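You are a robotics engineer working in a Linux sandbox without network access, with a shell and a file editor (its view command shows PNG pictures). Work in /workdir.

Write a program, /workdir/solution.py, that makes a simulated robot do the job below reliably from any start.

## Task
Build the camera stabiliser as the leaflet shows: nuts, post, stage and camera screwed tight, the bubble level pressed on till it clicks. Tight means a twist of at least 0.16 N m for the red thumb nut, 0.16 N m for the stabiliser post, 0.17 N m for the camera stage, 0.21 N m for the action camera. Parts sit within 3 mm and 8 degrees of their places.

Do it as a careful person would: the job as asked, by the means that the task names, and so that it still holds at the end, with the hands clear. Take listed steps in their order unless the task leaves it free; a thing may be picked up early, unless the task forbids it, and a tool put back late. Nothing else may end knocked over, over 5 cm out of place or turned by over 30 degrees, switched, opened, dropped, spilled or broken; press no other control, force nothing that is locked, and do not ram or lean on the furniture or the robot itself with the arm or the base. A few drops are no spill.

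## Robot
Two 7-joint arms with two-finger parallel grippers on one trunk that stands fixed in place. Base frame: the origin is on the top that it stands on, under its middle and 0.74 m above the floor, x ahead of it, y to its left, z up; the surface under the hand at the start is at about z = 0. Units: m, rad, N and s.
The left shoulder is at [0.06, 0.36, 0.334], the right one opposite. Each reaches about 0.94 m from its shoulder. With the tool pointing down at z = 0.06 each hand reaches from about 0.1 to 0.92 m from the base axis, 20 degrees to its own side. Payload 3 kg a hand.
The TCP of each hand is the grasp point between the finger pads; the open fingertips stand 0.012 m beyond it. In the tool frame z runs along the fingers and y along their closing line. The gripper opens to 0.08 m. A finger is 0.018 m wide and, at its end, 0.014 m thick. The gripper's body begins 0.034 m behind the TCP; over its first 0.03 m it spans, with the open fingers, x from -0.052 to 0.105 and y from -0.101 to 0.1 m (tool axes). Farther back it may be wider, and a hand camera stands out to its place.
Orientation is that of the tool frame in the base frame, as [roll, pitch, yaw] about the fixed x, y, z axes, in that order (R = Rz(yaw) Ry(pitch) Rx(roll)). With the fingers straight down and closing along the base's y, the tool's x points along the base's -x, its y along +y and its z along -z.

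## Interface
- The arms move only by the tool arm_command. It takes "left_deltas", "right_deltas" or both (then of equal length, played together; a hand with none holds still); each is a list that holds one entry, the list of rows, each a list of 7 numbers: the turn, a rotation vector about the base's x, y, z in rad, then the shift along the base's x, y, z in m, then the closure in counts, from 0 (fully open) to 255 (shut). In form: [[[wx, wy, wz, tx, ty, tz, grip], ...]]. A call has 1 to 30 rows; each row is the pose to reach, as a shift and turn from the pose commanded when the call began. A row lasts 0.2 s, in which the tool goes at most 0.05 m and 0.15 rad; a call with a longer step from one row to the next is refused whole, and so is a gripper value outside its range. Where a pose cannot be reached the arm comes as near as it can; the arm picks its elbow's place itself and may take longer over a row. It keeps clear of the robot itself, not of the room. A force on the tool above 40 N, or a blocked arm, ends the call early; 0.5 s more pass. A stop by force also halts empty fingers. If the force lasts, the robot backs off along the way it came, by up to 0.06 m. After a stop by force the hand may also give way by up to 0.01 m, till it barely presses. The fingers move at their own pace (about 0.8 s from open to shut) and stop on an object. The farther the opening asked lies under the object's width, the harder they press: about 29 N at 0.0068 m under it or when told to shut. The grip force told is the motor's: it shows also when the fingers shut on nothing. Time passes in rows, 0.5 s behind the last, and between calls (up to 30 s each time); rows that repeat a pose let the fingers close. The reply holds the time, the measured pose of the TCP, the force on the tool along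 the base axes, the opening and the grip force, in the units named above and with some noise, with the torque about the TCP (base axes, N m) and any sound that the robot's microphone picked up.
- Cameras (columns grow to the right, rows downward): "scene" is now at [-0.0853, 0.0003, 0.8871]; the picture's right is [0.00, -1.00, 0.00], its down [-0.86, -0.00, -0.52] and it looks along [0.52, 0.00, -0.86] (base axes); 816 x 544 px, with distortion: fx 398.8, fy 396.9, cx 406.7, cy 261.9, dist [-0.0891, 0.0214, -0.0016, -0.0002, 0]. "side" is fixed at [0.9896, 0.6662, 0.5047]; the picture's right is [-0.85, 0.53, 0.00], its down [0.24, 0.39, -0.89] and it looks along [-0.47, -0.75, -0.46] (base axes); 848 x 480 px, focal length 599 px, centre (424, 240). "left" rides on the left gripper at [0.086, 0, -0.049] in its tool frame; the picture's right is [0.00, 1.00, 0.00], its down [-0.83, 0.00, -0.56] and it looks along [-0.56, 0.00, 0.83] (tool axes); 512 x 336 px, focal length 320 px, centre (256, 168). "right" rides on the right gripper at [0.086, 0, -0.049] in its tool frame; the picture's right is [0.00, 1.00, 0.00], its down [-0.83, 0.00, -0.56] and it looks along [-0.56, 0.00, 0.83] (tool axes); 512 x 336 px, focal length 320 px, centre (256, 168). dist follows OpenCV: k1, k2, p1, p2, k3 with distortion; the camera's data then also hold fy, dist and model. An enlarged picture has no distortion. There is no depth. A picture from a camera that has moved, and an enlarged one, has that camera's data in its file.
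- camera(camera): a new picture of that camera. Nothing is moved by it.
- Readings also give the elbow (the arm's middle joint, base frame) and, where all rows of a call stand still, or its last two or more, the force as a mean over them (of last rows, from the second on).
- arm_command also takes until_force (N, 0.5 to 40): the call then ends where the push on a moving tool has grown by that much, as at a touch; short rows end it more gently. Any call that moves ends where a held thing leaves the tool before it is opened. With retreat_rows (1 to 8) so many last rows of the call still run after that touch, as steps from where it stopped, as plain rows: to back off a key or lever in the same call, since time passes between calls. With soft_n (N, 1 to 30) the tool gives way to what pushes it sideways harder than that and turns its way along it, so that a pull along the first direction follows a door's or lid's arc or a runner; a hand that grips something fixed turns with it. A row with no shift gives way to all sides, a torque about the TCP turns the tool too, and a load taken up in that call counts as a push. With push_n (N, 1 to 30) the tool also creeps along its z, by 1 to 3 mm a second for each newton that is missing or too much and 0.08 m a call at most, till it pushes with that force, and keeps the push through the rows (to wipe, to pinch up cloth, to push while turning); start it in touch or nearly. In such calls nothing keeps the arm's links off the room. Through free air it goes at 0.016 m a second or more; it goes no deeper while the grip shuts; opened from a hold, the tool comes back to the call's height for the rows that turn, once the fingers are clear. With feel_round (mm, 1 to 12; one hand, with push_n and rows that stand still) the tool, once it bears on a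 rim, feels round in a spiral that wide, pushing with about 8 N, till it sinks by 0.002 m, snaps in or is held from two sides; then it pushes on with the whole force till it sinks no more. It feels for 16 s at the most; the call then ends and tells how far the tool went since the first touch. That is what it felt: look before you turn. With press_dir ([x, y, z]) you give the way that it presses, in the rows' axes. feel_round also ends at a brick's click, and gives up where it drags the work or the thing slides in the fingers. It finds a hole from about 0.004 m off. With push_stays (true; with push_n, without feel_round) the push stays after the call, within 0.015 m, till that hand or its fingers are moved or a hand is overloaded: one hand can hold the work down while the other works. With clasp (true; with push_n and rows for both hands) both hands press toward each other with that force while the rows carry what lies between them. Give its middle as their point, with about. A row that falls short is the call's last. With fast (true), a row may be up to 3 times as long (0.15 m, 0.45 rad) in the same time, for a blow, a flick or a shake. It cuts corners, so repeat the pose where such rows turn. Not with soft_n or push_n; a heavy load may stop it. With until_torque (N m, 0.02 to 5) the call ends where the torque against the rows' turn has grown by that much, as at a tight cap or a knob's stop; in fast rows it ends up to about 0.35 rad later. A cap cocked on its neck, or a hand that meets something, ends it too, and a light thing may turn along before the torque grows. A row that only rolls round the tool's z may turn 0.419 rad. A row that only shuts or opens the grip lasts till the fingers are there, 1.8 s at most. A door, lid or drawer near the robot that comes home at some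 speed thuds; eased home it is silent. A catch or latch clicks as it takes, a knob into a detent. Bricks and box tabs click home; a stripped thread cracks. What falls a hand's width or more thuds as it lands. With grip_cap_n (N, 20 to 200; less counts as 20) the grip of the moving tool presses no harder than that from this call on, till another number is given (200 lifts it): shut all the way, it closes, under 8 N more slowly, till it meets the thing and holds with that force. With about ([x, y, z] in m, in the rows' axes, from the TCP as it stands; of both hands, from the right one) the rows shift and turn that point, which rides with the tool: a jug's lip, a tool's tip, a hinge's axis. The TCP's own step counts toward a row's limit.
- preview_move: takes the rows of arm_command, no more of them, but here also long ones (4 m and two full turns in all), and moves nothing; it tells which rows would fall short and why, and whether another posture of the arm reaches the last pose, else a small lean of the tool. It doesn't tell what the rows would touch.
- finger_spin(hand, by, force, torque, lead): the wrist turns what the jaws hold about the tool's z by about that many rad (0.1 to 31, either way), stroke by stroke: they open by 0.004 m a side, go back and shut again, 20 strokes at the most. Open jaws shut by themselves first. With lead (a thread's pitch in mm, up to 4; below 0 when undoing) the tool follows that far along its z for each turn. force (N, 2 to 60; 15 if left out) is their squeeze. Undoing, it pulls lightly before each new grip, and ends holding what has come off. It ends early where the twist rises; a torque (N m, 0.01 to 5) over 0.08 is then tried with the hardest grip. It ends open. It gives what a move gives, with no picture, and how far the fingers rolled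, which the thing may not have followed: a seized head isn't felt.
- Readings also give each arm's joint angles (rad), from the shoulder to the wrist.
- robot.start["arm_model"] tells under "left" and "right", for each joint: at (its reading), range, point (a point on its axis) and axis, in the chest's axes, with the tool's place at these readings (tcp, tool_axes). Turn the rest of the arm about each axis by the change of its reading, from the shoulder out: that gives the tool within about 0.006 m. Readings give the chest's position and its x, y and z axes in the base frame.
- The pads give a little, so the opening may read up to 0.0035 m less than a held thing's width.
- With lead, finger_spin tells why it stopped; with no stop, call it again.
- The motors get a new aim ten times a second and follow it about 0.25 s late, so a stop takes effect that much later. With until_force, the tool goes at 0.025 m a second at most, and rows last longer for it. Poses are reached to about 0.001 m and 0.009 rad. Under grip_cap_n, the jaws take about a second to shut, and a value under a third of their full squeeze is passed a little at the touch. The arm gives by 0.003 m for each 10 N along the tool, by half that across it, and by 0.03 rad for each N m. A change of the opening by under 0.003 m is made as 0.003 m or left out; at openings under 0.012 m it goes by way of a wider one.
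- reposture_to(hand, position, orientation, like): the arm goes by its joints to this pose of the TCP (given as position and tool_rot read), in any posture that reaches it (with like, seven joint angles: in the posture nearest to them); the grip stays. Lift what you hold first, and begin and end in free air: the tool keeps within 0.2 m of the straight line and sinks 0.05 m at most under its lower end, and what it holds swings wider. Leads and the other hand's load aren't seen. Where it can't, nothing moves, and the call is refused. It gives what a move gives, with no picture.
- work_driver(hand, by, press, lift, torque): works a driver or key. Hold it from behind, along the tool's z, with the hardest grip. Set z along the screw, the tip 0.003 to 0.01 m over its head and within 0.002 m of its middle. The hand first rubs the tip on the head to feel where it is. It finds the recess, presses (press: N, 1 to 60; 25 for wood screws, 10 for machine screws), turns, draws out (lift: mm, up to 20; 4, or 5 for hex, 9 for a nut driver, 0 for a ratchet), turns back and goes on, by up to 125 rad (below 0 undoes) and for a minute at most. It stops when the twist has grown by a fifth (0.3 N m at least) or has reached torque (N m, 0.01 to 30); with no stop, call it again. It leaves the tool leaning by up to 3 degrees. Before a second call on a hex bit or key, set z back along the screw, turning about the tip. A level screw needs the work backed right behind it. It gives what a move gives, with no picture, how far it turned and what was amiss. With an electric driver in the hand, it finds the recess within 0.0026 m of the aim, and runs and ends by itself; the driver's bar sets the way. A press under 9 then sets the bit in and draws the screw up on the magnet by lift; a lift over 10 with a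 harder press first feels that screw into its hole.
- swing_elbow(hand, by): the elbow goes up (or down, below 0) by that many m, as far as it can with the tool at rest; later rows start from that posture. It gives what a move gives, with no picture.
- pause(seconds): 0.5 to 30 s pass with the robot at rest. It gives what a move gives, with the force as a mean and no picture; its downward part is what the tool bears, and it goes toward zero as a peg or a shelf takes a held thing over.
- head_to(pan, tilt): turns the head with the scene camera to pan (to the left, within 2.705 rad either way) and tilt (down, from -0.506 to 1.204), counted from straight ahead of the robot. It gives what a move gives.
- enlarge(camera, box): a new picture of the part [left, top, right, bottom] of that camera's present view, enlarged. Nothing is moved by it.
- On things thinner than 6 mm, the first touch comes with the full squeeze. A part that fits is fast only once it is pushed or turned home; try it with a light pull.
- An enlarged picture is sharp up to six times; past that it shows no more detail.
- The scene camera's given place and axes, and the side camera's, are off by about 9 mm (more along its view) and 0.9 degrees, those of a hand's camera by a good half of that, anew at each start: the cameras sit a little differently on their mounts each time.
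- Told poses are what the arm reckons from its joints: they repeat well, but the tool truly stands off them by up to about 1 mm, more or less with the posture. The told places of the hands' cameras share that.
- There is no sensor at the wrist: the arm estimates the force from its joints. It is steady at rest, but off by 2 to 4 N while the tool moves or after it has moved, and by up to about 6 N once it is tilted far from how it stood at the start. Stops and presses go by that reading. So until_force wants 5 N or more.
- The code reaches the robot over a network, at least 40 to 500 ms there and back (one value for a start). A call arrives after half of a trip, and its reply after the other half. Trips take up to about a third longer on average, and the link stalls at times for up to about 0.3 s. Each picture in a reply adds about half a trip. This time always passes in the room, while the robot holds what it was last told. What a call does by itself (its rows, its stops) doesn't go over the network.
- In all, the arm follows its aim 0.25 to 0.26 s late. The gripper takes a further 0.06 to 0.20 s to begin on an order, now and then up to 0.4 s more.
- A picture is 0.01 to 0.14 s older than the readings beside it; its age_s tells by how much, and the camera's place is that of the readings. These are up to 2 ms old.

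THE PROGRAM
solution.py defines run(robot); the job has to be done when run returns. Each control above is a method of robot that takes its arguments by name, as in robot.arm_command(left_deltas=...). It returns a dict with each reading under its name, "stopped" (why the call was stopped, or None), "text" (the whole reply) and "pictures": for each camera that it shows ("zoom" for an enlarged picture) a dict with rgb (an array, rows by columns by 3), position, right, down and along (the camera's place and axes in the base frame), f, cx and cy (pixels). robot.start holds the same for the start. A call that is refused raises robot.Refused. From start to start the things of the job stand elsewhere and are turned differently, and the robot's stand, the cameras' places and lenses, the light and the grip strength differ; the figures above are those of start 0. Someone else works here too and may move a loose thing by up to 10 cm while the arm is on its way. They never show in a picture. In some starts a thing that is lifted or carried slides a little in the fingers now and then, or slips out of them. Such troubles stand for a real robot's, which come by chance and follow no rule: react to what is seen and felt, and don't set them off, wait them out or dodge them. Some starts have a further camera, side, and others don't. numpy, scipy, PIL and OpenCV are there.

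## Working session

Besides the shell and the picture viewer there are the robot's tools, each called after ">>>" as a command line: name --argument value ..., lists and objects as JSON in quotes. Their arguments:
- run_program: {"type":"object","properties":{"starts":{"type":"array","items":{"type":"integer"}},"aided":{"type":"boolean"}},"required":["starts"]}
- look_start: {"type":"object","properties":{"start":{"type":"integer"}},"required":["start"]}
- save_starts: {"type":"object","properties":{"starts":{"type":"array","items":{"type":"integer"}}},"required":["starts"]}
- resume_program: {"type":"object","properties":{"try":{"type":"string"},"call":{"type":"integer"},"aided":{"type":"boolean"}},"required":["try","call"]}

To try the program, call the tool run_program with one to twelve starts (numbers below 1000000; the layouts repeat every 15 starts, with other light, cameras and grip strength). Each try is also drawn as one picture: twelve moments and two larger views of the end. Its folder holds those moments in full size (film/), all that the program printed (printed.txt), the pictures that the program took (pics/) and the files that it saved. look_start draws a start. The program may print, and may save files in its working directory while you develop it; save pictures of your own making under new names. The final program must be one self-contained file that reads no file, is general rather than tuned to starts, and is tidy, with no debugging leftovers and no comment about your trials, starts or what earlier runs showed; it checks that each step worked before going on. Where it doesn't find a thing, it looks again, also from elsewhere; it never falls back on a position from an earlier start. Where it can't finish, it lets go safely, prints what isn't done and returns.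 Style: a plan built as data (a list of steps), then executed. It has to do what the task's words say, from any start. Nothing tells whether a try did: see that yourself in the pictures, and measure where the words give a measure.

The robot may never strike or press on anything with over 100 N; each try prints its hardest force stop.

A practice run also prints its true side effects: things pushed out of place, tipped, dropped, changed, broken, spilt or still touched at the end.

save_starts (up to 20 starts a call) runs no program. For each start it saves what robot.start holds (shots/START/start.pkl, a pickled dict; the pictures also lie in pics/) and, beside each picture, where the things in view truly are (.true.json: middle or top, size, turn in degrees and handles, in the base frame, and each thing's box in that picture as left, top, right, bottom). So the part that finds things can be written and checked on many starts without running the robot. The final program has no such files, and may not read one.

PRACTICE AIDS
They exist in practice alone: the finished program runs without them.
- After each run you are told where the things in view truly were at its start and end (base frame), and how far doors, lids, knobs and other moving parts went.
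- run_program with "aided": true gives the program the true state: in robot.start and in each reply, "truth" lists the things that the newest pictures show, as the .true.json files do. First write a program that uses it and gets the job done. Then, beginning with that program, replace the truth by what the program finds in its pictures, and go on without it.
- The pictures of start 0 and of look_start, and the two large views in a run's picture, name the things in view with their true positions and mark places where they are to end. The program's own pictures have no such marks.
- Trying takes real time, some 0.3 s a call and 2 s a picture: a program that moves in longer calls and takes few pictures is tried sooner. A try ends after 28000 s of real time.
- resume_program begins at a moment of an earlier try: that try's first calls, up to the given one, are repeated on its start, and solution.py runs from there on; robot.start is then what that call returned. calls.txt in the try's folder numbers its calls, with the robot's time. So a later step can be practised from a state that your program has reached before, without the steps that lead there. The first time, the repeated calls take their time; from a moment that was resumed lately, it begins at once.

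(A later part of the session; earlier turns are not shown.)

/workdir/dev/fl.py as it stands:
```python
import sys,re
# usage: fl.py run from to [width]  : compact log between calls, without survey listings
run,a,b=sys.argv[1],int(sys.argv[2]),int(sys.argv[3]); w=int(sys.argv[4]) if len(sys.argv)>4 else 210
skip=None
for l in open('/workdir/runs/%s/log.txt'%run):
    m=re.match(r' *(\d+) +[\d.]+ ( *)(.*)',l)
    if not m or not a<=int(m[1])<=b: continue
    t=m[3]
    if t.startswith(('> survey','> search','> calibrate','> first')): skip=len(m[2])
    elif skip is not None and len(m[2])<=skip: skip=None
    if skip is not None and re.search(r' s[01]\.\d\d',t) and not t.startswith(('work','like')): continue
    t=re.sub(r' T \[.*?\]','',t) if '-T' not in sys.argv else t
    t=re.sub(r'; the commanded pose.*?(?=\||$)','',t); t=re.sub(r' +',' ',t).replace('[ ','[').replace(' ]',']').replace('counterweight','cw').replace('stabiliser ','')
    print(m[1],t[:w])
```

```bash
cd /workdir; for s in 58 61 65 66 68; do echo == $s; A=$(grep "=== STEP 17" runs/025_start$s/log.txt | head -1 | awk '{print $1}'); B=$(grep "=== STEP 18" runs/025_start$s/log.txt | head -1 | awk '{print $1}'); python dev/fl.py 025_start$s $A $B 170 | grep -v "^[0-9]* work 0" | sed '/thread_on/,$d' | grep -E "FAILED|likeness|grasp|^[0-9]+ action camera|n1 g255|g[0-9]+ _force" | cut -c1-150; done
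```

```text
== 58
579 action camera [558.2 170.4 35.3] yaw -48.0 tilt 89.9 s0.71 | err [0. -0. 0.2] true yaw -48.0 tilt 90
581 likeness grip 0.71 action camera [558.3 170.4 35.2] yaw -47.7 tilt 89.9 s0.71 | err [0.2 -0.1 0.] true yaw -48.0 tilt 90
583 . l n5 g19 _force=8 p [534.6 150. 37.7] yaw 44.6 tilt 16.7 F [0.4, -2.0, 1.1] gap 73.7 gf 0 el 0.57 q 
584 . l n1 g255 p [534.6 150. 37.9] yaw 45.0 tilt 16.7 F [1.3, -0.7, 0.1] gap 60.2 gf 37 el 0.57 q 
584 grasp [535.1 150.5 38.3] yaw -135.7 tilt 163.4 gap 74 margin 10 cost 0.86 load [-30.2 0. 8.2] yaw -89.6 tilt 100.2
587 likeness measure_load 0.42 action camera [559.5 170.9 89.2] yaw -48.1 tilt 88.3 s0.71 | err [1.1 0.6 -0.3] true yaw -48.0 tilt 90
589 . l n4 g255 _force=8 p [591.5 195.3 47.7] yaw 111.6 tilt 67.3 F [0.6, -0.2, 3.5] gap 60.2 gf 37 el 0.31 q 
595 action camera [591.4 197.4 55.5] yaw -154.9 tilt 179.5 s0.58 | err [-0.2 -0.4 -7.6] true yaw 25.0 tilt 0
597 likeness grip 0.50 action camera [591.7 198.1 55.4] yaw -155.6 tilt 179.5 s0.58 | err [0.1 0.3 -7.8] true yaw 25.0 tilt 0
599 . l n5 g78 _force=8 p [580.2 189.4 30.1] yaw 24.3 tilt 20.1 F [3.6, -1.2, 2.6] gap 55.9 gf 0 el 0.54 q 
600 . l n1 g255 p [580.1 189.5 29.8] yaw 24.3 tilt 20.0 F [4.3, -0.9, 2.6] gap 34.0 gf 37 el 0.54 q 
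600 FAILED the fingers did not close well on the action camera
600 FAILED the fingers did not close well on the action camera
600 FAILED the fingers did not close well on the action camera
610 action camera [593.4 195.3 55.9] yaw -155.5 tilt 179.2 s0.59 | err [-0.3 0.6 -7.3] true yaw 24.0 tilt 0
612 likeness grip 0.55 action camera [592.9 194.7 55.8] yaw -156.0 tilt 179.2 s0.59 | err [-0.8 0. -7.4] true yaw 24.0 tilt 0
614 . l n5 g100 _force=8 p [605.2 201.5 31.5] yaw -155.6 tilt 10.0 F [1.6, -2.6, 2.7] gap 48.1 gf 0 el 0.53 q 
615 . l n1 g255 p [605.2 201.5 31.7] yaw -155.6 tilt 10.0 F [1.6, -2.3, 3.0] gap 41.3 gf 37 el 0.53 q 
615 FAILED the fingers did not close well on the action camera
615 FAILED the fingers did not close well on the action camera
615 FAILED the fingers did not close well on the action camera
625 action camera [591.2 198.7 12.2] yaw 26.0 tilt 0.0 s0.57 | err [-0.3 -0.3 -0.6] true yaw 26.0 tilt 0
628 likeness grip 0.67 action camera [591.1 198.5 12.] yaw 25.7 tilt 0.0 s0.57 | err [-0.5 -0.4 -0.8] true yaw 26.0 tilt 0
630 . l n5 g19 _force=8 p [591. 199. 42.] yaw 116.0 tilt 0.1 F [1.5, -0.3, 3.3] gap 74.0 gf 0 el 0.52 q 
631 . l n1 g255 p [591. 198.7 42.2] yaw 116.0 tilt 0.4 F [0.8, -0.4, 2.4] gap 59.9 gf 37 el 0.52 q 
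631 grasp [591.2 198.7 42.2] yaw -64.0 tilt 180.0 gap 74 margin 18 cost 0.00 load [0.2 0. 30.2] yaw -89.7 tilt 179.6
== 61
594 action camera [330.9 142.3 34.2] yaw 58.3 tilt 89.9 s0.62 | err [5.9 -3.5 -0.9] true yaw -122.0 tilt 90
596 likeness grip 0.67 action camera [330.8 141.9 34.5] yaw 58.4 tilt 89.9 s0.62 | err [5.8 -3.9 -0.7] true yaw -122.0 tilt 90
598 . l n5 g70 _force=8 p [358.3 143.3 30.6] yaw -121.2 tilt 0.2 F [-0.8, 0.3, 2.2] gap 58.1 gf 0 el 0.61 q 
599 . l n1 g255 p [358.2 143.4 30.7] yaw -121.2 tilt 0.2 F [-0.5, 0.2, 2.2] gap 44.3 gf 28 el 0.61 q 
599 grasp [357.8 144.1 30.7] yaw 58.4 tilt 179.9 gap 58 margin 10 cost 0.40 load [-15.5 -22. -3.7] yaw 0.5 tilt 90.2
602 likeness measure_load 0.24 action camera [330.9 141.9 89.5] yaw 57.8 tilt 90.1 s0.62 | err [5.8 -4.2 -0.7] true yaw -122.0 tilt 90
604 . l n4 g255 _force=8 p [583.8 203.6 44.3] yaw -60.8 tilt 28.6 F [-1.6, -1.0, 0.4] gap 44.0 gf 28 el 0.54 q stopped in row 4: F was asked
610 action camera [570.1 184.6 34.6] yaw 120.0 tilt 89.2 s0.70 | err [6.2 4.6 -0.3] true yaw -60.0 tilt 90
613 likeness grip 0.50 action camera [569.9 184.4 34.6] yaw 119.5 tilt 89.2 s0.70 | err [6.1 4.3 -0.3] true yaw -60.0 tilt 90
615 . l n5 g19 _force=8 p [596.7 200.7 37.7] yaw -154.9 tilt 23.6 F [-2.0, 1.2, 4.6] gap 74.0 gf 0 el 0.53 q 
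616 . l n1 g255 p [596.5 200. 37.7] yaw -155.0 tilt 23.7 F [-1.7, 0.3, 1.4] gap 59.9 gf 29 el 0.53 q 
616 grasp [596.6 200.7 37.8] yaw 25.3 tilt 156.3 gap 74 margin 18 cost 1.46 load [-27.9 0. 13.5] yaw -89.8 tilt 110.8
619 likeness measure_load 0.22 action camera [569.1 183.7 89.1] yaw 119.8 tilt 88.5 s0.70 | err [5.3 3.7 -0.5] true yaw -60.0 tilt 90
622 . l n4 g255 _force=8 p [590.7 195.4 50.3] yaw 138.0 tilt 65.8 F [-1.3, 1.2, 2.4] gap 59.9 gf 28 el 0.43 q stopped in row 4: F was asked
629 action camera [659. 153.1 33.1] yaw -125.6 tilt 83.6 s0.63 | err [0.4 0.8 0.6] true yaw -126.0 tilt 83
631 likeness grip 0.56 action camera [658.6 153. 32.8] yaw -126.1 tilt 83.6 s0.63 | err [0.1 0.9 0.3] true yaw -126.0 tilt 83
633 . l n5 g19 _force=8 p [634.7 171.2 36.] yaw -32.4 tilt 22.5 F [0.3, 1.2, 4.3] gap 74.0 gf 0 el 0.54 q 
634 . l n1 g255 p [634.8 171.1 36.] yaw -32.4 tilt 22.5 F [0.2, 1.2, 4.4] gap 59.9 gf 28 el 0.54 q 
634 grasp [635.1 170.9 36.4] yaw 148.0 tilt 157.7 gap 74 margin 18 cost 0.37 load [-26.9 -0. 13.4] yaw -90.0 tilt 116.6
637 likeness measure_load 0.56 action camera [659.1 151.9 87.4] yaw -126.3 tilt 83.5 s0.63 | err [0.6 -0.1 0.] true yaw -126.0 tilt 83
639 . l n4 g255 _force=8 p [592.5 194.9 42.8] yaw 123.7 tilt 63.2 F [-1.3, -0.7, 2.0] gap 59.9 gf 28 el 0.51 q 
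645 action camera [592.2 194.4 55.6] yaw -146.6 tilt 179.4 s0.61 | err [-0.1 0.9 -7.6] true yaw 33.0 tilt 0
647 likeness grip 0.65 action camera [591.9 194.2 55.5] yaw -146.8 tilt 179.4 s0.61 | err [-0.4 0.7 -7.7] true yaw 33.0 tilt 0
649 . l n5 g100 _force=8 p [603.8 202.2 31.6] yaw -146.3 tilt 10.2 F [-0.5, 0.1, 2.9] gap 48.1 gf 0 el 0.52 q 
650 . l n1 g255 p [603.9 202.1 31.8] yaw -146.4 tilt 10.2 F [-0.1, -0.9, 3.7] gap 41.0 gf 28 el 0.52 q 
650 FAILED the fingers did not close well on the action camera
650 FAILED the fingers did not close well on the action camera
650 FAILED the fingers did not close well on the action camera
660 action camera [590. 195.9 55.6] yaw -145.4 tilt 179.5 s0.61 | err [-0.2 0.3 -7.6] true yaw 34.0 tilt 0
662 likeness grip 0.50 action camera [590.4 196.8 55.5] yaw -145.8 tilt 179.5 s0.61 | err [0.2 1.3 -7.6] true yaw 34.0 tilt 0
664 . l n5 g78 _force=8 p [580.6 186.6 30.2] yaw 33.9 tilt 20.1 F [0.4, -1.3, 2.9] gap 55.9 gf 0 el 0.56 q 
665 . l n1 g255 p [580.9 186.5 30.2] yaw 33.9 tilt 20.1 F [0.1, -1.1, 4.0] gap 34.3 gf 28 el 0.55 q 
665 FAILED the fingers did not close well on the action camera
665 FAILED the fingers did not close well on the action camera
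665 FAILED the fingers did not close well on the action camera
675 action camera [591.2 194. 12.2] yaw 35.5 tilt 0.0 s0.63 | err [0.1 0.3 -0.6] true yaw 35.0 tilt 0
678 likeness grip 0.67 action camera [591.3 194.3 12.] yaw 35.5 tilt 0.0 s0.63 | err [0.2 0.6 -0.8] true yaw 35.0 tilt 0
680 . l n5 g19 _force=8 p [591.6 194.4 41.6] yaw 125.6 tilt 0.2 F [-0.5, 1.9, 1.2] gap 74.0 gf 0 el 0.53 q 
681 . l n1 g255 p [591.6 194.3 41.7] yaw 125.5 tilt 0.2 F [-1.0, 1.6, 2.1] gap 59.9 gf 28 el 0.53 q 
681 grasp [591.2 194. 42.2] yaw -54.5 tilt 180.0 gap 74 margin 18 cost 0.00 load [-0.1 0. 29.7] yaw -90.0 tilt 179.8
== 65
543 action camera [331.5 313.2 31.6] yaw 6.1 tilt 90.5 s0.65 | err [0.2 0.5 -0.3] true yaw 6.0 tilt 90
546 likeness grip 0.69 action camera [331.6 313.6 31.5] yaw 5.6 tilt 90.5 s0.65 | err [0.2 0.8 -0.4] true yaw 6.0 tilt 90
548 . l n5 g70 _force=8 p [346.9 293.2 43.8] yaw -174.0 tilt 9.9 F [-0.4, 0.3, 0.8] gap 57.8 gf 0 el 0.64 q 
549 . l n1 g255 p [347. 293.2 43.8] yaw -174.0 tilt 9.9 F [-0.4, 0.3, 1.1] gap 44.5 gf 30 el 0.64 q 
549 grasp [347.2 292.8 43.9] yaw 6.5 tilt 170.0 gap 58 margin 4 cost 0.89 load [-10.8 -22. 14.6] yaw -0.1 tilt 90.1
552 likeness measure_load 0.79 action camera [332. 314.5 86.5] yaw 4.6 tilt 89.5 s0.65 | err [0.8 0.5 0.1] true yaw 4.0 tilt 90
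554 . l n4 g255 _force=8 p [553.8 166.7 57.] yaw 6.2 tilt 7.6 F [0.0, -0.5, 3.5] gap 44.5 gf 29 el 0.58 q 
560 action camera [557.8 146.9 35.7] yaw 179.4 tilt 90.7 s0.64 | err [0.2 0. 0.2] true yaw 179.0 tilt 90
562 likeness grip 0.61 action camera [557.5 147. 35.5] yaw 179.4 tilt 90.7 s0.64 | err [-0. 0.2 -0.] true yaw 179.0 tilt 90
564 . l n5 g19 _force=8 p [558.5 177.7 38.] yaw -85.8 tilt 23.8 F [-3.0, -0.9, 1.5] gap 74.1 gf 0 el 0.54 q 
565 . l n1 g255 p [558.7 178. 38.2] yaw -85.7 tilt 23.8 F [-2.6, -1.0, 1.7] gap 60.0 gf 29 el 0.54 q 
565 grasp [558.6 177.9 38.1] yaw 94.2 tilt 156.2 gap 74 margin 18 cost 0.53 load [-28.2 0. 13.2] yaw -89.8 tilt 109.2
568 likeness measure_load 0.53 action camera [558. 146.3 88.9] yaw 179.4 tilt 88.3 s0.64 | err [0.7 -0.5 -0.5] true yaw 180.0 tilt 90
570 . l n4 g255 _force=8 p [562.7 177.4 45.4] yaw 100.7 tilt 65.9 F [-2.1, -2.6, -0.7] gap 60.0 gf 29 el 0.50 q 
576 action camera [563.1 175.8 55.6] yaw -166.9 tilt 179.7 s0.57 | err [-0.1 0.5 -7.5] true yaw 13.0 tilt 0
578 likeness grip 0.71 action camera [562.7 175.7 55.6] yaw -167.1 tilt 179.7 s0.57 | err [-0.5 0.4 -7.5] true yaw 13.0 tilt 0
580 . l n5 g100 _force=8 p [577. 179. 32.] yaw -167.4 tilt 19.7 F [-0.9, 0.1, -0.2] gap 47.9 gf 0 el 0.48 q 
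581 . l n1 g255 p [576.8 178.7 32.] yaw -167.4 tilt 19.7 F [-1.6, 0.2, 0.9] gap 41.0 gf 30 el 0.48 q 
581 FAILED the fingers did not close well on the action camera
581 FAILED the fingers did not close well on the action camera
581 FAILED the fingers did not close well on the action camera
591 action camera [562. 178.8 12.2] yaw 13.9 tilt 0.0 s0.59 | err [-0.2 0.6 -0.6] true yaw 14.0 tilt 0
593 likeness grip 0.67 action camera [562.4 179.1 12.] yaw 13.9 tilt 0.0 s0.59 | err [0.2 0.9 -0.9] true yaw 14.0 tilt 0
595 . l n5 g19 _force=8 p [562. 179.1 41.8] yaw -76.2 tilt 0.0 F [0.3, 0.0, 0.9] gap 74.1 gf 0 el 0.57 q 
596 . l n1 g255 p [561.8 179. 42.] yaw -76.2 tilt 0.0 F [0.1, 0.0, 0.8] gap 60.0 gf 29 el 0.57 q 
596 grasp [562. 178.8 42.2] yaw 103.9 tilt 180.0 gap 74 margin 18 cost 0.00 load [-0. -0. 30.] yaw 89.9 tilt 180.0
== 66
542 action camera [323.3 155.4 27.] yaw -180.0 tilt 89.2 s0.73 | err [0.5 6.6 -0.6] true yaw 0.0 tilt 90
549 action camera [322.9 199.2 28.2] yaw -0.3 tilt 89.7 s0.67 | err [0.1 0.1 0.3] true yaw 0.0 tilt 90
551 likeness grip 0.77 action camera [323.3 199.1 28.1] yaw 0.1 tilt 89.7 s0.67 | err [0.7 -0.1 0.2] true yaw 0.0 tilt 90
553 . r n5 g70 _force=8 p [338.3 176.6 34.2] yaw -179.7 tilt 19.9 F [0.3, -2.0, -0.2] gap 57.6 gf 0 el 0.50 q 
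554 . r n1 g255 p [338.1 176.6 34.2] yaw -179.7 tilt 19.9 F [0.5, -1.8, 0.2] gap 44.1 gf 42 el 0.50 q 
554 grasp [337.3 177.2 34.9] yaw -0.3 tilt 160.0 gap 58 margin 10 cost 0.58 load [-15.9 -22. 0.7] yaw 0.2 tilt 90.0
557 likeness measure_load 0.32 action camera [323.2 197.9 82.8] yaw 0.9 tilt 88.9 s0.67 | err [-0.2 -0.3 -0.8] true yaw 0.0 tilt 90
560 . r n4 g255 _force=8 p [547.5 -273.9 39.2] yaw -89.8 tilt 9.0 F [2.4, -1.9, -3.5] gap 44.0 gf 42 el 0.58 q 
566 action camera [525.6 -290.5 35.] yaw 89.7 tilt 89.2 s0.69 | err [-0.2 0.1 0.2] true yaw 90.0 tilt 90
568 likeness grip 0.61 action camera [526.2 -290.6 34.9] yaw 89.9 tilt 89.2 s0.69 | err [0.4 -0. 0.] true yaw 90.0 tilt 90
570 . r n5 g19 _force=8 p [557.7 -292. 38.9] yaw -175.1 tilt 23.7 F [1.9, -0.7, 1.2] gap 74.0 gf 0 el 0.47 q 
571 . r n1 g255 p [557.7 -291.9 38.8] yaw -175.2 tilt 23.7 F [1.9, -1.2, 1.3] gap 60.0 gf 41 el 0.47 q 
571 grasp [556.6 -291.4 38.2] yaw 4.5 tilt 156.1 gap 74 margin 18 cost 0.53 load [-28.3 0. 14.5] yaw -89.9 tilt 110.6
574 likeness measure_load 0.46 action camera [525.1 -290.5 90.] yaw 89.4 tilt 89.3 s0.69 | err [-0.7 -0.1 0.1] true yaw 90.0 tilt 90
577 . r n4 g255 _force=8 p [548.6 -296.1 45.6] yaw -107.9 tilt 66.8 F [2.1, -1.8, 5.8] gap 60.0 gf 42 el 0.50 q 
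583 action camera [549.3 -293.9 55.7] yaw -17.9 tilt 179.5 s0.56 | err [0.4 -0.6 -7.4] true yaw 162.0 tilt 0
585 likeness grip 0.53 action camera [549.3 -293.7 55.6] yaw -18.0 tilt 179.5 s0.56 | err [0.4 -0.4 -7.5] true yaw 162.0 tilt 0
587 . r n5 g78 _force=8 p [563.7 -293.6 30.8] yaw 162.7 tilt 20.1 F [2.4, -0.3, 1.6] gap 56.0 gf 0 el 0.48 q 
588 . r n1 g255 p [563.8 -293.9 30.9] yaw 162.6 tilt 20.1 F [2.9, -0.3, 1.3] gap 34.0 gf 42 el 0.49 q 
588 FAILED the fingers did not close well on the action camera
588 FAILED the fingers did not close well on the action camera
588 FAILED the fingers did not close well on the action camera
598 action camera [550.2 -289.4 12.2] yaw 162.2 tilt 0.0 s0.59 | err [0.2 -0.3 -0.6] true yaw 162.0 tilt 0
600 likeness grip 0.01 action camera [550.6 -289.5 12.2] yaw 162.1 tilt 0.0 s0.59 | err [46.6 -50.4 -0.7] true yaw 163.0 tilt 0
600 FAILED the action camera has moved
600 FAILED the action camera has moved
610 action camera [504.2 -239.2 55.1] yaw -16.5 tilt 179.8 s0.57 | err [0.2 -0. -8.1] true yaw 163.0 tilt 0
612 likeness grip 0.71 action camera [504.3 -238.8 55.4] yaw -16.5 tilt 179.8 s0.57 | err [0.2 0.5 -7.7] true yaw 163.0 tilt 0
614 . r n5 g19 _force=8 p [502.8 -242. 32.7] yaw 73.5 tilt 29.9 F [1.7, 0.1, 1.7] gap 74.0 gf 0 el 0.59 q 
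615 . r n1 g255 p [502.7 -242.1 32.8] yaw 73.6 tilt 29.9 F [1.4, -0.2, 1.6] gap 60.0 gf 42 el 0.59 q 
615 grasp [503. -243.2 32.4] yaw -106.4 tilt 150.0 gap 74 margin 18 cost 0.52 load [-14.4 0. -17.8] yaw -89.9 tilt 29.7
618 likeness measure_load 0.64 action camera [504. -238.6 110.3] yaw -16.6 tilt 179.3 s0.57 | err [0.1 -0.1 -6.8] true yaw 164.0 tilt 0
620 . r n4 g255 _force=8 p [566.2 -361. 44.1] yaw 6.3 tilt 58.8 F [0.8, 2.5, -1.1] gap 60.0 gf 42 el 0.46 q stopped in row 4: F was asked
626 action camera [550.2 -374.2 36.1] yaw 116.6 tilt 90.2 s0.68 | err [-0.4 0.1 -0.3] true yaw 116.0 tilt 90
628 likeness grip 0.61 action camera [550.4 -373.9 35.9] yaw 116.1 tilt 90.2 s0.68 | err [-0.1 0.2 -0.5] true yaw 116.0 tilt 90
630 . r n5 g19 _force=8 p [577.3 -359.9 35.7] yaw -153.3 tilt 30.1 F [2.4, 1.0, 0.6] gap 74.0 gf 0 el 0.53 q 
631 . r n1 g255 p [577.4 -359.8 35.8] yaw -153.3 tilt 30.1 F [2.3, 0.9, 0.4] gap 60.0 gf 42 el 0.53 q 
631 grasp [577. -360.7 36.] yaw 27.2 tilt 150.0 gap 74 margin 18 cost 0.28 load [-26.4 0. 15.2] yaw -89.9 tilt 119.9
634 likeness measure_load 0.53 action camera [550. -373.8 89.6] yaw 117.2 tilt 89.1 s0.68 | err [-0.6 -0.3 -0.3] true yaw 116.0 tilt 90
637 . r n4 g255 _force=8 p [546.9 -290.3 43.5] yaw -153.3 tilt 58.9 F [2.6, -0.5, -0.2] gap 60.0 gf 41 el 0.58 q 
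643 action camera [546.1 -290.6 12.2] yaw 117.9 tilt 0.0 s0.61 | err [0. -0. -0.6] true yaw 118.0 tilt 0
646 likeness grip 0.59 action camera [546.6 -290.7 12.] yaw 118.0 tilt 0.0 s0.61 | err [0.6 -0.2 -0.9] true yaw 118.0 tilt 0
648 . r n5 g19 _force=8 p [546.4 -289.7 41.4] yaw -152.1 tilt 0.0 F [1.4, 0.0, 0.8] gap 74.0 gf 0 el 0.57 q 
649 . r n1 g255 p [546.3 -290.1 41.4] yaw -152.1 tilt 0.0 F [1.5, -0.3, 2.4] gap 60.0 gf 42 el 0.57 q 
649 grasp [546.1 -290.6 42.2] yaw 27.9 tilt 180.0 gap 74 margin 18 cost 0.00 load [0. 0. 29.4] yaw -90.1 tilt 180.0
== 68
635 action camera [351.6 3.2 35.4] yaw 136.2 tilt 91.4 s0.69 | err [4.5 5.8 -0.4] true yaw -44.0 tilt 88
637 likeness grip 0.43 action camera [351.6 2.5 35.5] yaw 135.9 tilt 91.4 s0.69 | err [4.6 4.9 -0.3] true yaw -44.0 tilt 88
639 . l n5 g19 _force=8 p [372.3 24.2 34.8] yaw -137.7 tilt 22.8 F [-0.2, 1.4, 2.0] gap 73.7 gf 0 el 0.57 q 
640 . l n1 g255 p [372.3 24.4 34.6] yaw -137.7 tilt 22.8 F [-1.0, 0.4, 2.6] gap 59.9 gf 29 el 0.57 q 
640 grasp [372.5 24.7 34.7] yaw 42.2 tilt 157.2 gap 74 margin 18 cost 0.39 load [-28.6 0. 9.6] yaw -89.6 tilt 108.6
643 likeness measure_load 0.23 action camera [351.5 1.4 88.9] yaw 136.2 tilt 87.8 s0.69 | err [4.3 4.4 -1.4] true yaw -44.0 tilt 87
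646 . l n4 g255 _force=8 p [591.5 193.9 49.2] yaw 127.9 tilt 65.0 F [-1.2, 0.5, 2.8] gap 59.9 gf 28 el 0.47 q stopped in row 4: F was asked
652 action camera [602.2 179. 58.4] yaw -142.6 tilt 153.1 s0.72 | err [0.2 0.8 -0.5] true yaw -143.0 tilt 154
654 likeness grip 0.68 action camera [602.4 178.7 58.3] yaw -142.9 tilt 153.1 s0.72 | err [0.5 0.5 -0.6] true yaw -143.0 tilt 154
656 . l n5 g19 _force=8 p [594.3 189.4 32.5] yaw -52.7 tilt 0.2 F [-2.0, 2.6, 3.5] gap 74.0 gf 0 el 0.54 q 
657 . l n1 g255 p [594.6 189.6 32.4] yaw -52.7 tilt 0.1 F [-0.9, 0.1, 4.0] gap 60.2 gf 29 el 0.54 q 
657 grasp [594.1 189.9 31.6] yaw 127.4 tilt 179.7 gap 74 margin 18 cost 0.01 load [-13.4 0. -25.9] yaw -89.8 tilt 26.9
660 likeness measure_load 0.49 action camera [602.8 179.2 112.1] yaw -143.1 tilt 153.0 s0.72 | err [-0.3 0. 0.2] true yaw -143.0 tilt 154
662 . l n4 g255 _force=8 p [597.4 191.3 37.4] yaw 175.7 tilt 58.5 F [-0.8, -1.0, 2.7] gap 60.2 gf 28 el 0.55 q 
668 action camera [569.2 183.8 35.1] yaw 104.4 tilt 89.3 s0.67 | err [-0.6 -0.3 0.2] true yaw 104.0 tilt 90
671 likeness grip 0.63 action camera [569. 183.4 34.9] yaw 104.9 tilt 89.3 s0.67 | err [-0.8 -0.5 0.] true yaw 104.0 tilt 90
673 . l n5 g19 _force=8 p [601.2 190.8 38.6] yaw -154.4 tilt 41.9 F [0.7, -0.5, 1.5] gap 74.0 gf 0 el 0.41 q 
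674 . l n1 g255 p [601.4 190.8 38.8] yaw -154.4 tilt 41.8 F [1.1, -0.6, 1.7] gap 59.9 gf 29 el 0.41 q 
674 grasp [601.6 191.1 39.2] yaw 25.2 tilt 138.3 gap 74 margin 18 cost 0.74 load [-22.8 0. 24.5] yaw -90.1 tilt 130.8
677 likeness measure_load 0.73 action camera [569.1 183.1 89.5] yaw 104.5 tilt 89.6 s0.67 | err [-0.8 -0.9 -0.6] true yaw 104.0 tilt 90
679 . l n4 g255 _force=8 p [586. 191.1 45.1] yaw 177.6 tilt 49.5 F [-2.3, 1.7, 2.7] gap 59.9 gf 29 el 0.55 q 
685 action camera [589.2 191.1 12.2] yaw 87.4 tilt 0.0 s0.66 | err [-0.5 -0.1 -0.6] true yaw 88.0 tilt 0
687 likeness grip 0.57 action camera [588.9 191.2 12.] yaw 87.3 tilt 0.0 s0.66 | err [-0.8 0. -0.9] true yaw 88.0 tilt 0
689 . l n5 g19 _force=8 p [589.3 191.2 41.2] yaw -2.7 tilt 0.4 F [-1.8, 1.3, 3.2] gap 74.0 gf 0 el 0.53 q 
690 . l n1 g255 p [589.3 191.2 41.3] yaw -2.7 tilt 0.4 F [-1.4, 1.0, 3.4] gap 59.9 gf 29 el 0.53 q 
690 grasp [589.2 191.1 42.2] yaw 177.4 tilt 180.0 gap 74 margin 18 cost 0.00 load [0.4 -0. 29.3] yaw 90.0 tilt 179.6
```

```bash
cd /workdir; sed -n 95,218p src/a_geometry.py; cat dev/load.py; cat dev/build.py
```

```text
    @property
    def tilt(self):
        return angle_between(self.axis, Z)


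def upright(p, yaw=0.0):
    return Pose(p, turn(Z * yaw))


class Solid:
    """A prism along z with rounded corners, and perhaps a bore and chamfers."""

    def __init__(self, colour, half, z, corner=0.3, bore=0, chamfer=0, at=(0, 0, 0), R=np.eye(3),
                 rims=(True, True), keep_off=0):
        self.colour, self.rims, self.keep_off = colour, rims, keep_off * MM
        self.half = np.array([*half, (z[1] - z[0]) / 2]) * MM
        self.corner, self.bore, self.chamfer = corner * MM, bore * MM, chamfer * MM
        self.pose = Pose(np.array(at) * MM, R) @ Pose(Z * (z[0] + z[1]) / 2 * MM)
        self.radius = np.hypot(norm(self.half[:2] - self.corner) + self.corner, self.half[2])

    def distance(self, points):
        Q = np.abs(self.pose.local(points))
        u, v = Q[..., 0] - self.half[0] + self.corner, Q[..., 1] - self.half[1] + self.corner
        side = np.hypot(np.maximum(u, 0), np.maximum(v, 0)) + np.minimum(np.maximum(u, v), 0) - self.corner
        if self.bore:
            side = np.maximum(side, self.bore - np.hypot(Q[..., 0], Q[..., 1]))
        end = Q[..., 2] - self.half[2]
        plain = np.hypot(np.maximum(side, 0), np.maximum(end, 0)) + np.minimum(np.maximum(side, end), 0)
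        return np.maximum(plain, (side + end + self.chamfer) * 0.707)

    def blocks(self, points, eye):
        """Which points this solid hides from the eye."""
        start = self.pose.local(points)
        ray = self.pose.local(eye) - start + 1e-12
        a, b = (-self.half - start) / ray, (self.half - start) / ray
        near, far = np.maximum(np.minimum(a, b).max(1), 0), np.minimum(np.maximum(a, b).min(1), 1)
        hit = far > near
        if hit.any():
            t = near[hit, None] + (far - near)[hit, None] * np.linspace(0.02, 0.98, 12)
            samples = points[hit, None] + t[..., None] * (eye - points[hit])[:, None]
            hit[hit] = (self.distance(samples) < -0.1 * MM).any(1)
        return hit

    def ring(self, core, radius, z, step):
        """Points and tangents round a rectangle grown by a radius."""
        angles = np.concatenate([(k + np.linspace(0, 1, 16)) * np.pi / 2 for k in range(5)])
        signs = np.repeat([(1, 1), (-1, 1), (-1, -1), (1, -1), (1, 1)], 16, axis=0)
        line = (signs * core + radius * np.c_[np.cos(angles), np.sin(angles)])[:65]
        along = np.r_[0, np.cumsum(norm(np.diff(line, axis=0)))]
        count = max(8, int(along[-1] / step))
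        t = (np.arange(count) + 0.5) / count * along[-1]
        here, ahead = (np.c_[np.interp(s, along, line[:, 0]), np.interp(s, along, line[:, 1]), z + 0 * t]
                       for s in (t - 1e-5, t + 1e-5))
        return here, unit(ahead - here)

    def creases(self, step):
        core, c = self.half[:2] - self.corner, self.chamfer
        for sign, shown in zip((-1, 1), self.rims):
            for inset, drop in {(c, 0), (0, c)} if shown else ():
                z = sign * (self.half[2] - drop)
                yield self.ring(core, self.corner - inset, z, step)
                if self.bore:
                    yield self.ring(np.zeros(2), self.bore + inset, z, step)

    def grazed(self, eye, axis, length, step):
        """The lines along one axis where sight from the eye grazes the rounded corners."""
        i, j = (axis + 1) % 3, (axis + 2) % 3
        count = max(2, int(2 * length / step))
        core = self.half - self.corner
        for a, b in product((1, -1), repeat=2):
            centre = np.array([a * core[i], b * core[j]])
            away = eye[[i, j]] - centre
            for sign in (1, -1):
                angle = np.arctan2(away[1], away[0]) + sign * np.arccos(min(1, self.corner / norm(away)))
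                out = np.array([np.cos(angle), np.sin(angle)])
                if min(out * (a, b)) >= 0:
                    points = np.zeros((count, 3))
                    points[:, axis] = ((np.arange(count) + 0.5) / count * 2 - 1) * length
                    points[:, [i, j]] = centre + self.corner * out
                    yield points, np.tile(np.eye(3)[axis], (count, 1))

    def silhouettes(self, eye, step):
        return self.grazed(eye, 2, self.half[2] - self.chamfer, step)

    @lru_cache(maxsize=None)
    def fixed_lines(self, step):
        return list(self.creases(step))

    def lines(self, eye, step):
        """Points and tangents of all edges that may show from the eye."""
        found = [*self.fixed_lines(step), *self.silhouettes(self.pose.local(eye), step)]
        return [(self.pose(points), tangents @ self.pose.R.T) for points, tangents in found]

    @lru_cache(maxsize=None)
    def skin(self, step):
        """Points spread over the surface, and their normals."""
        axes = [np.linspace(-h, h, int(2 * h / step) + 3) for h in self.half]
        points = np.array(list(product(*axes)))
        points = self.pose(points[(np.abs(points) > self.half - 1e-9).any(1)] * 1.01)
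        for _ in range(3):
            depth = self.distance(points)
            normals = unit(np.column_stack([self.distance(points + 1e-6 * e) - depth for e in np.eye(3)]))
            points = points - depth[:, None] * normals
        return points, normals


class Pillow(Solid):
    """A box that is rounded on all its edges."""

    def distance(self, points):
        Q = np.abs(self.pose.local(points)) - self.half + self.corner
        return norm(np.maximum(Q, 0)) + np.minimum(Q.max(-1), 0) - self.corner

    def creases(self, step):
        return ()

    def silhouettes(self, eye, step):
        return [line for k in range(3) for line in self.grazed(eye, k, self.half[k] - self.corner, step)]


def tube(colour, radius, z, **details):
    return Solid(colour, (radius, radius), z, corner=radius, **details)


import glob,os,pickle,sys,time
os.environ['OMP_NUM_THREADS']=os.environ['OPENBLAS_NUM_THREADS']='1'
exec(compile(''.join(open(f).read() for f in sorted(glob.glob('/workdir/src/[a-z]_*.py'))),'/workdir/tmp/all.py','exec'))
open('/workdir/tmp/all.py','w').write(''.join(open(f).read() for f in sorted(glob.glob('/workdir/src/[a-z]_*.py'))))
np.set_printoptions(precision=3,suppress=True,linewidth=200); cv2.setNumThreads(1)
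def draw(view,things,scale=1,label=True,others=()):
    im=cv2.resize(view.rgb[...,::-1].clip(0,255).astype('u1'),None,fx=scale,fy=scale,interpolation=cv2.INTER_CUBIC)
    for t in things:
        P,T=t.outline(view.eye,max(2.5*view.scale(t.centre)/scale,.5*MM)); P=P[view.in_sight(P,[o for o in (*things,*others) if o is not t])]
        for u in (view.project(P)+.5)*scale-.5: cv2.circle(im,(int(round(u[0])),int(round(u[1]))),0,(255,0,255),-1)
        u=view.project(t.centre)*scale
        if label and abs(u).max()<1e4: cv2.putText(im,'%s %.2f'%(t.kind.name[:5],t.score),(int(u[0])+15,int(u[1])-12),0,.4,(255,255,0),1)
    return im
def tile(ims,cols):
    ims=list(ims); h=max(i.shape[0] for i in ims); w=max(i.shape[1] for i in ims)
    ims=[np.pad(i,((0,h-i.shape[0]),(0,w-i.shape[1]),(0,0))) for i in ims]
    while len(ims)%cols: ims.append(np.zeros_like(ims[0]))
    return np.vstack([np.hstack(ims[i:i+cols]) for i in range(0,len(ims),cols)])
import json
def pics(run):
    out=[]
    for f in sorted(glob.glob(run+'/pics/*.json'),key=lambda f:int(os.path.basename(f).split('_')[0])):
        d=json.load(open(f))
        if 'position' in d: d['file']=f[:-5]+'.png'; out.append(d)
    return out
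def view_of(d,mount=Pose(),col=MAT_COLOUR*255):
    return View({**d,'rgb':cv2.imread(d['file'])[...,::-1]},mount,np.array(col))
import glob,sys
src=''.join(open(f).read().rstrip('\n')+'\n\n\n' for f in sorted(glob.glob('/workdir/src/[a-z]_*.py'))).rstrip('\n')+'\n'
if sys.argv[1:]!=['final']:
    o=dict(a.split('=') for a in sys.argv[1:]); opt={k:(eval(open(v).read()) if k=='state' else int(v)) for k,v in o.items() if k!='extra'}
    src+='\nOPT=%r\n'%opt+open('/workdir/dev/wrap.py').read()+(open(o['extra']).read() if 'extra' in o else '')
    if 'state' in opt: print('resume at call',opt['state']['n'])
compile(src,'solution.py','exec'); open('/workdir/solution.py','w').write(src); print(src.count('\n'),'lines')
```

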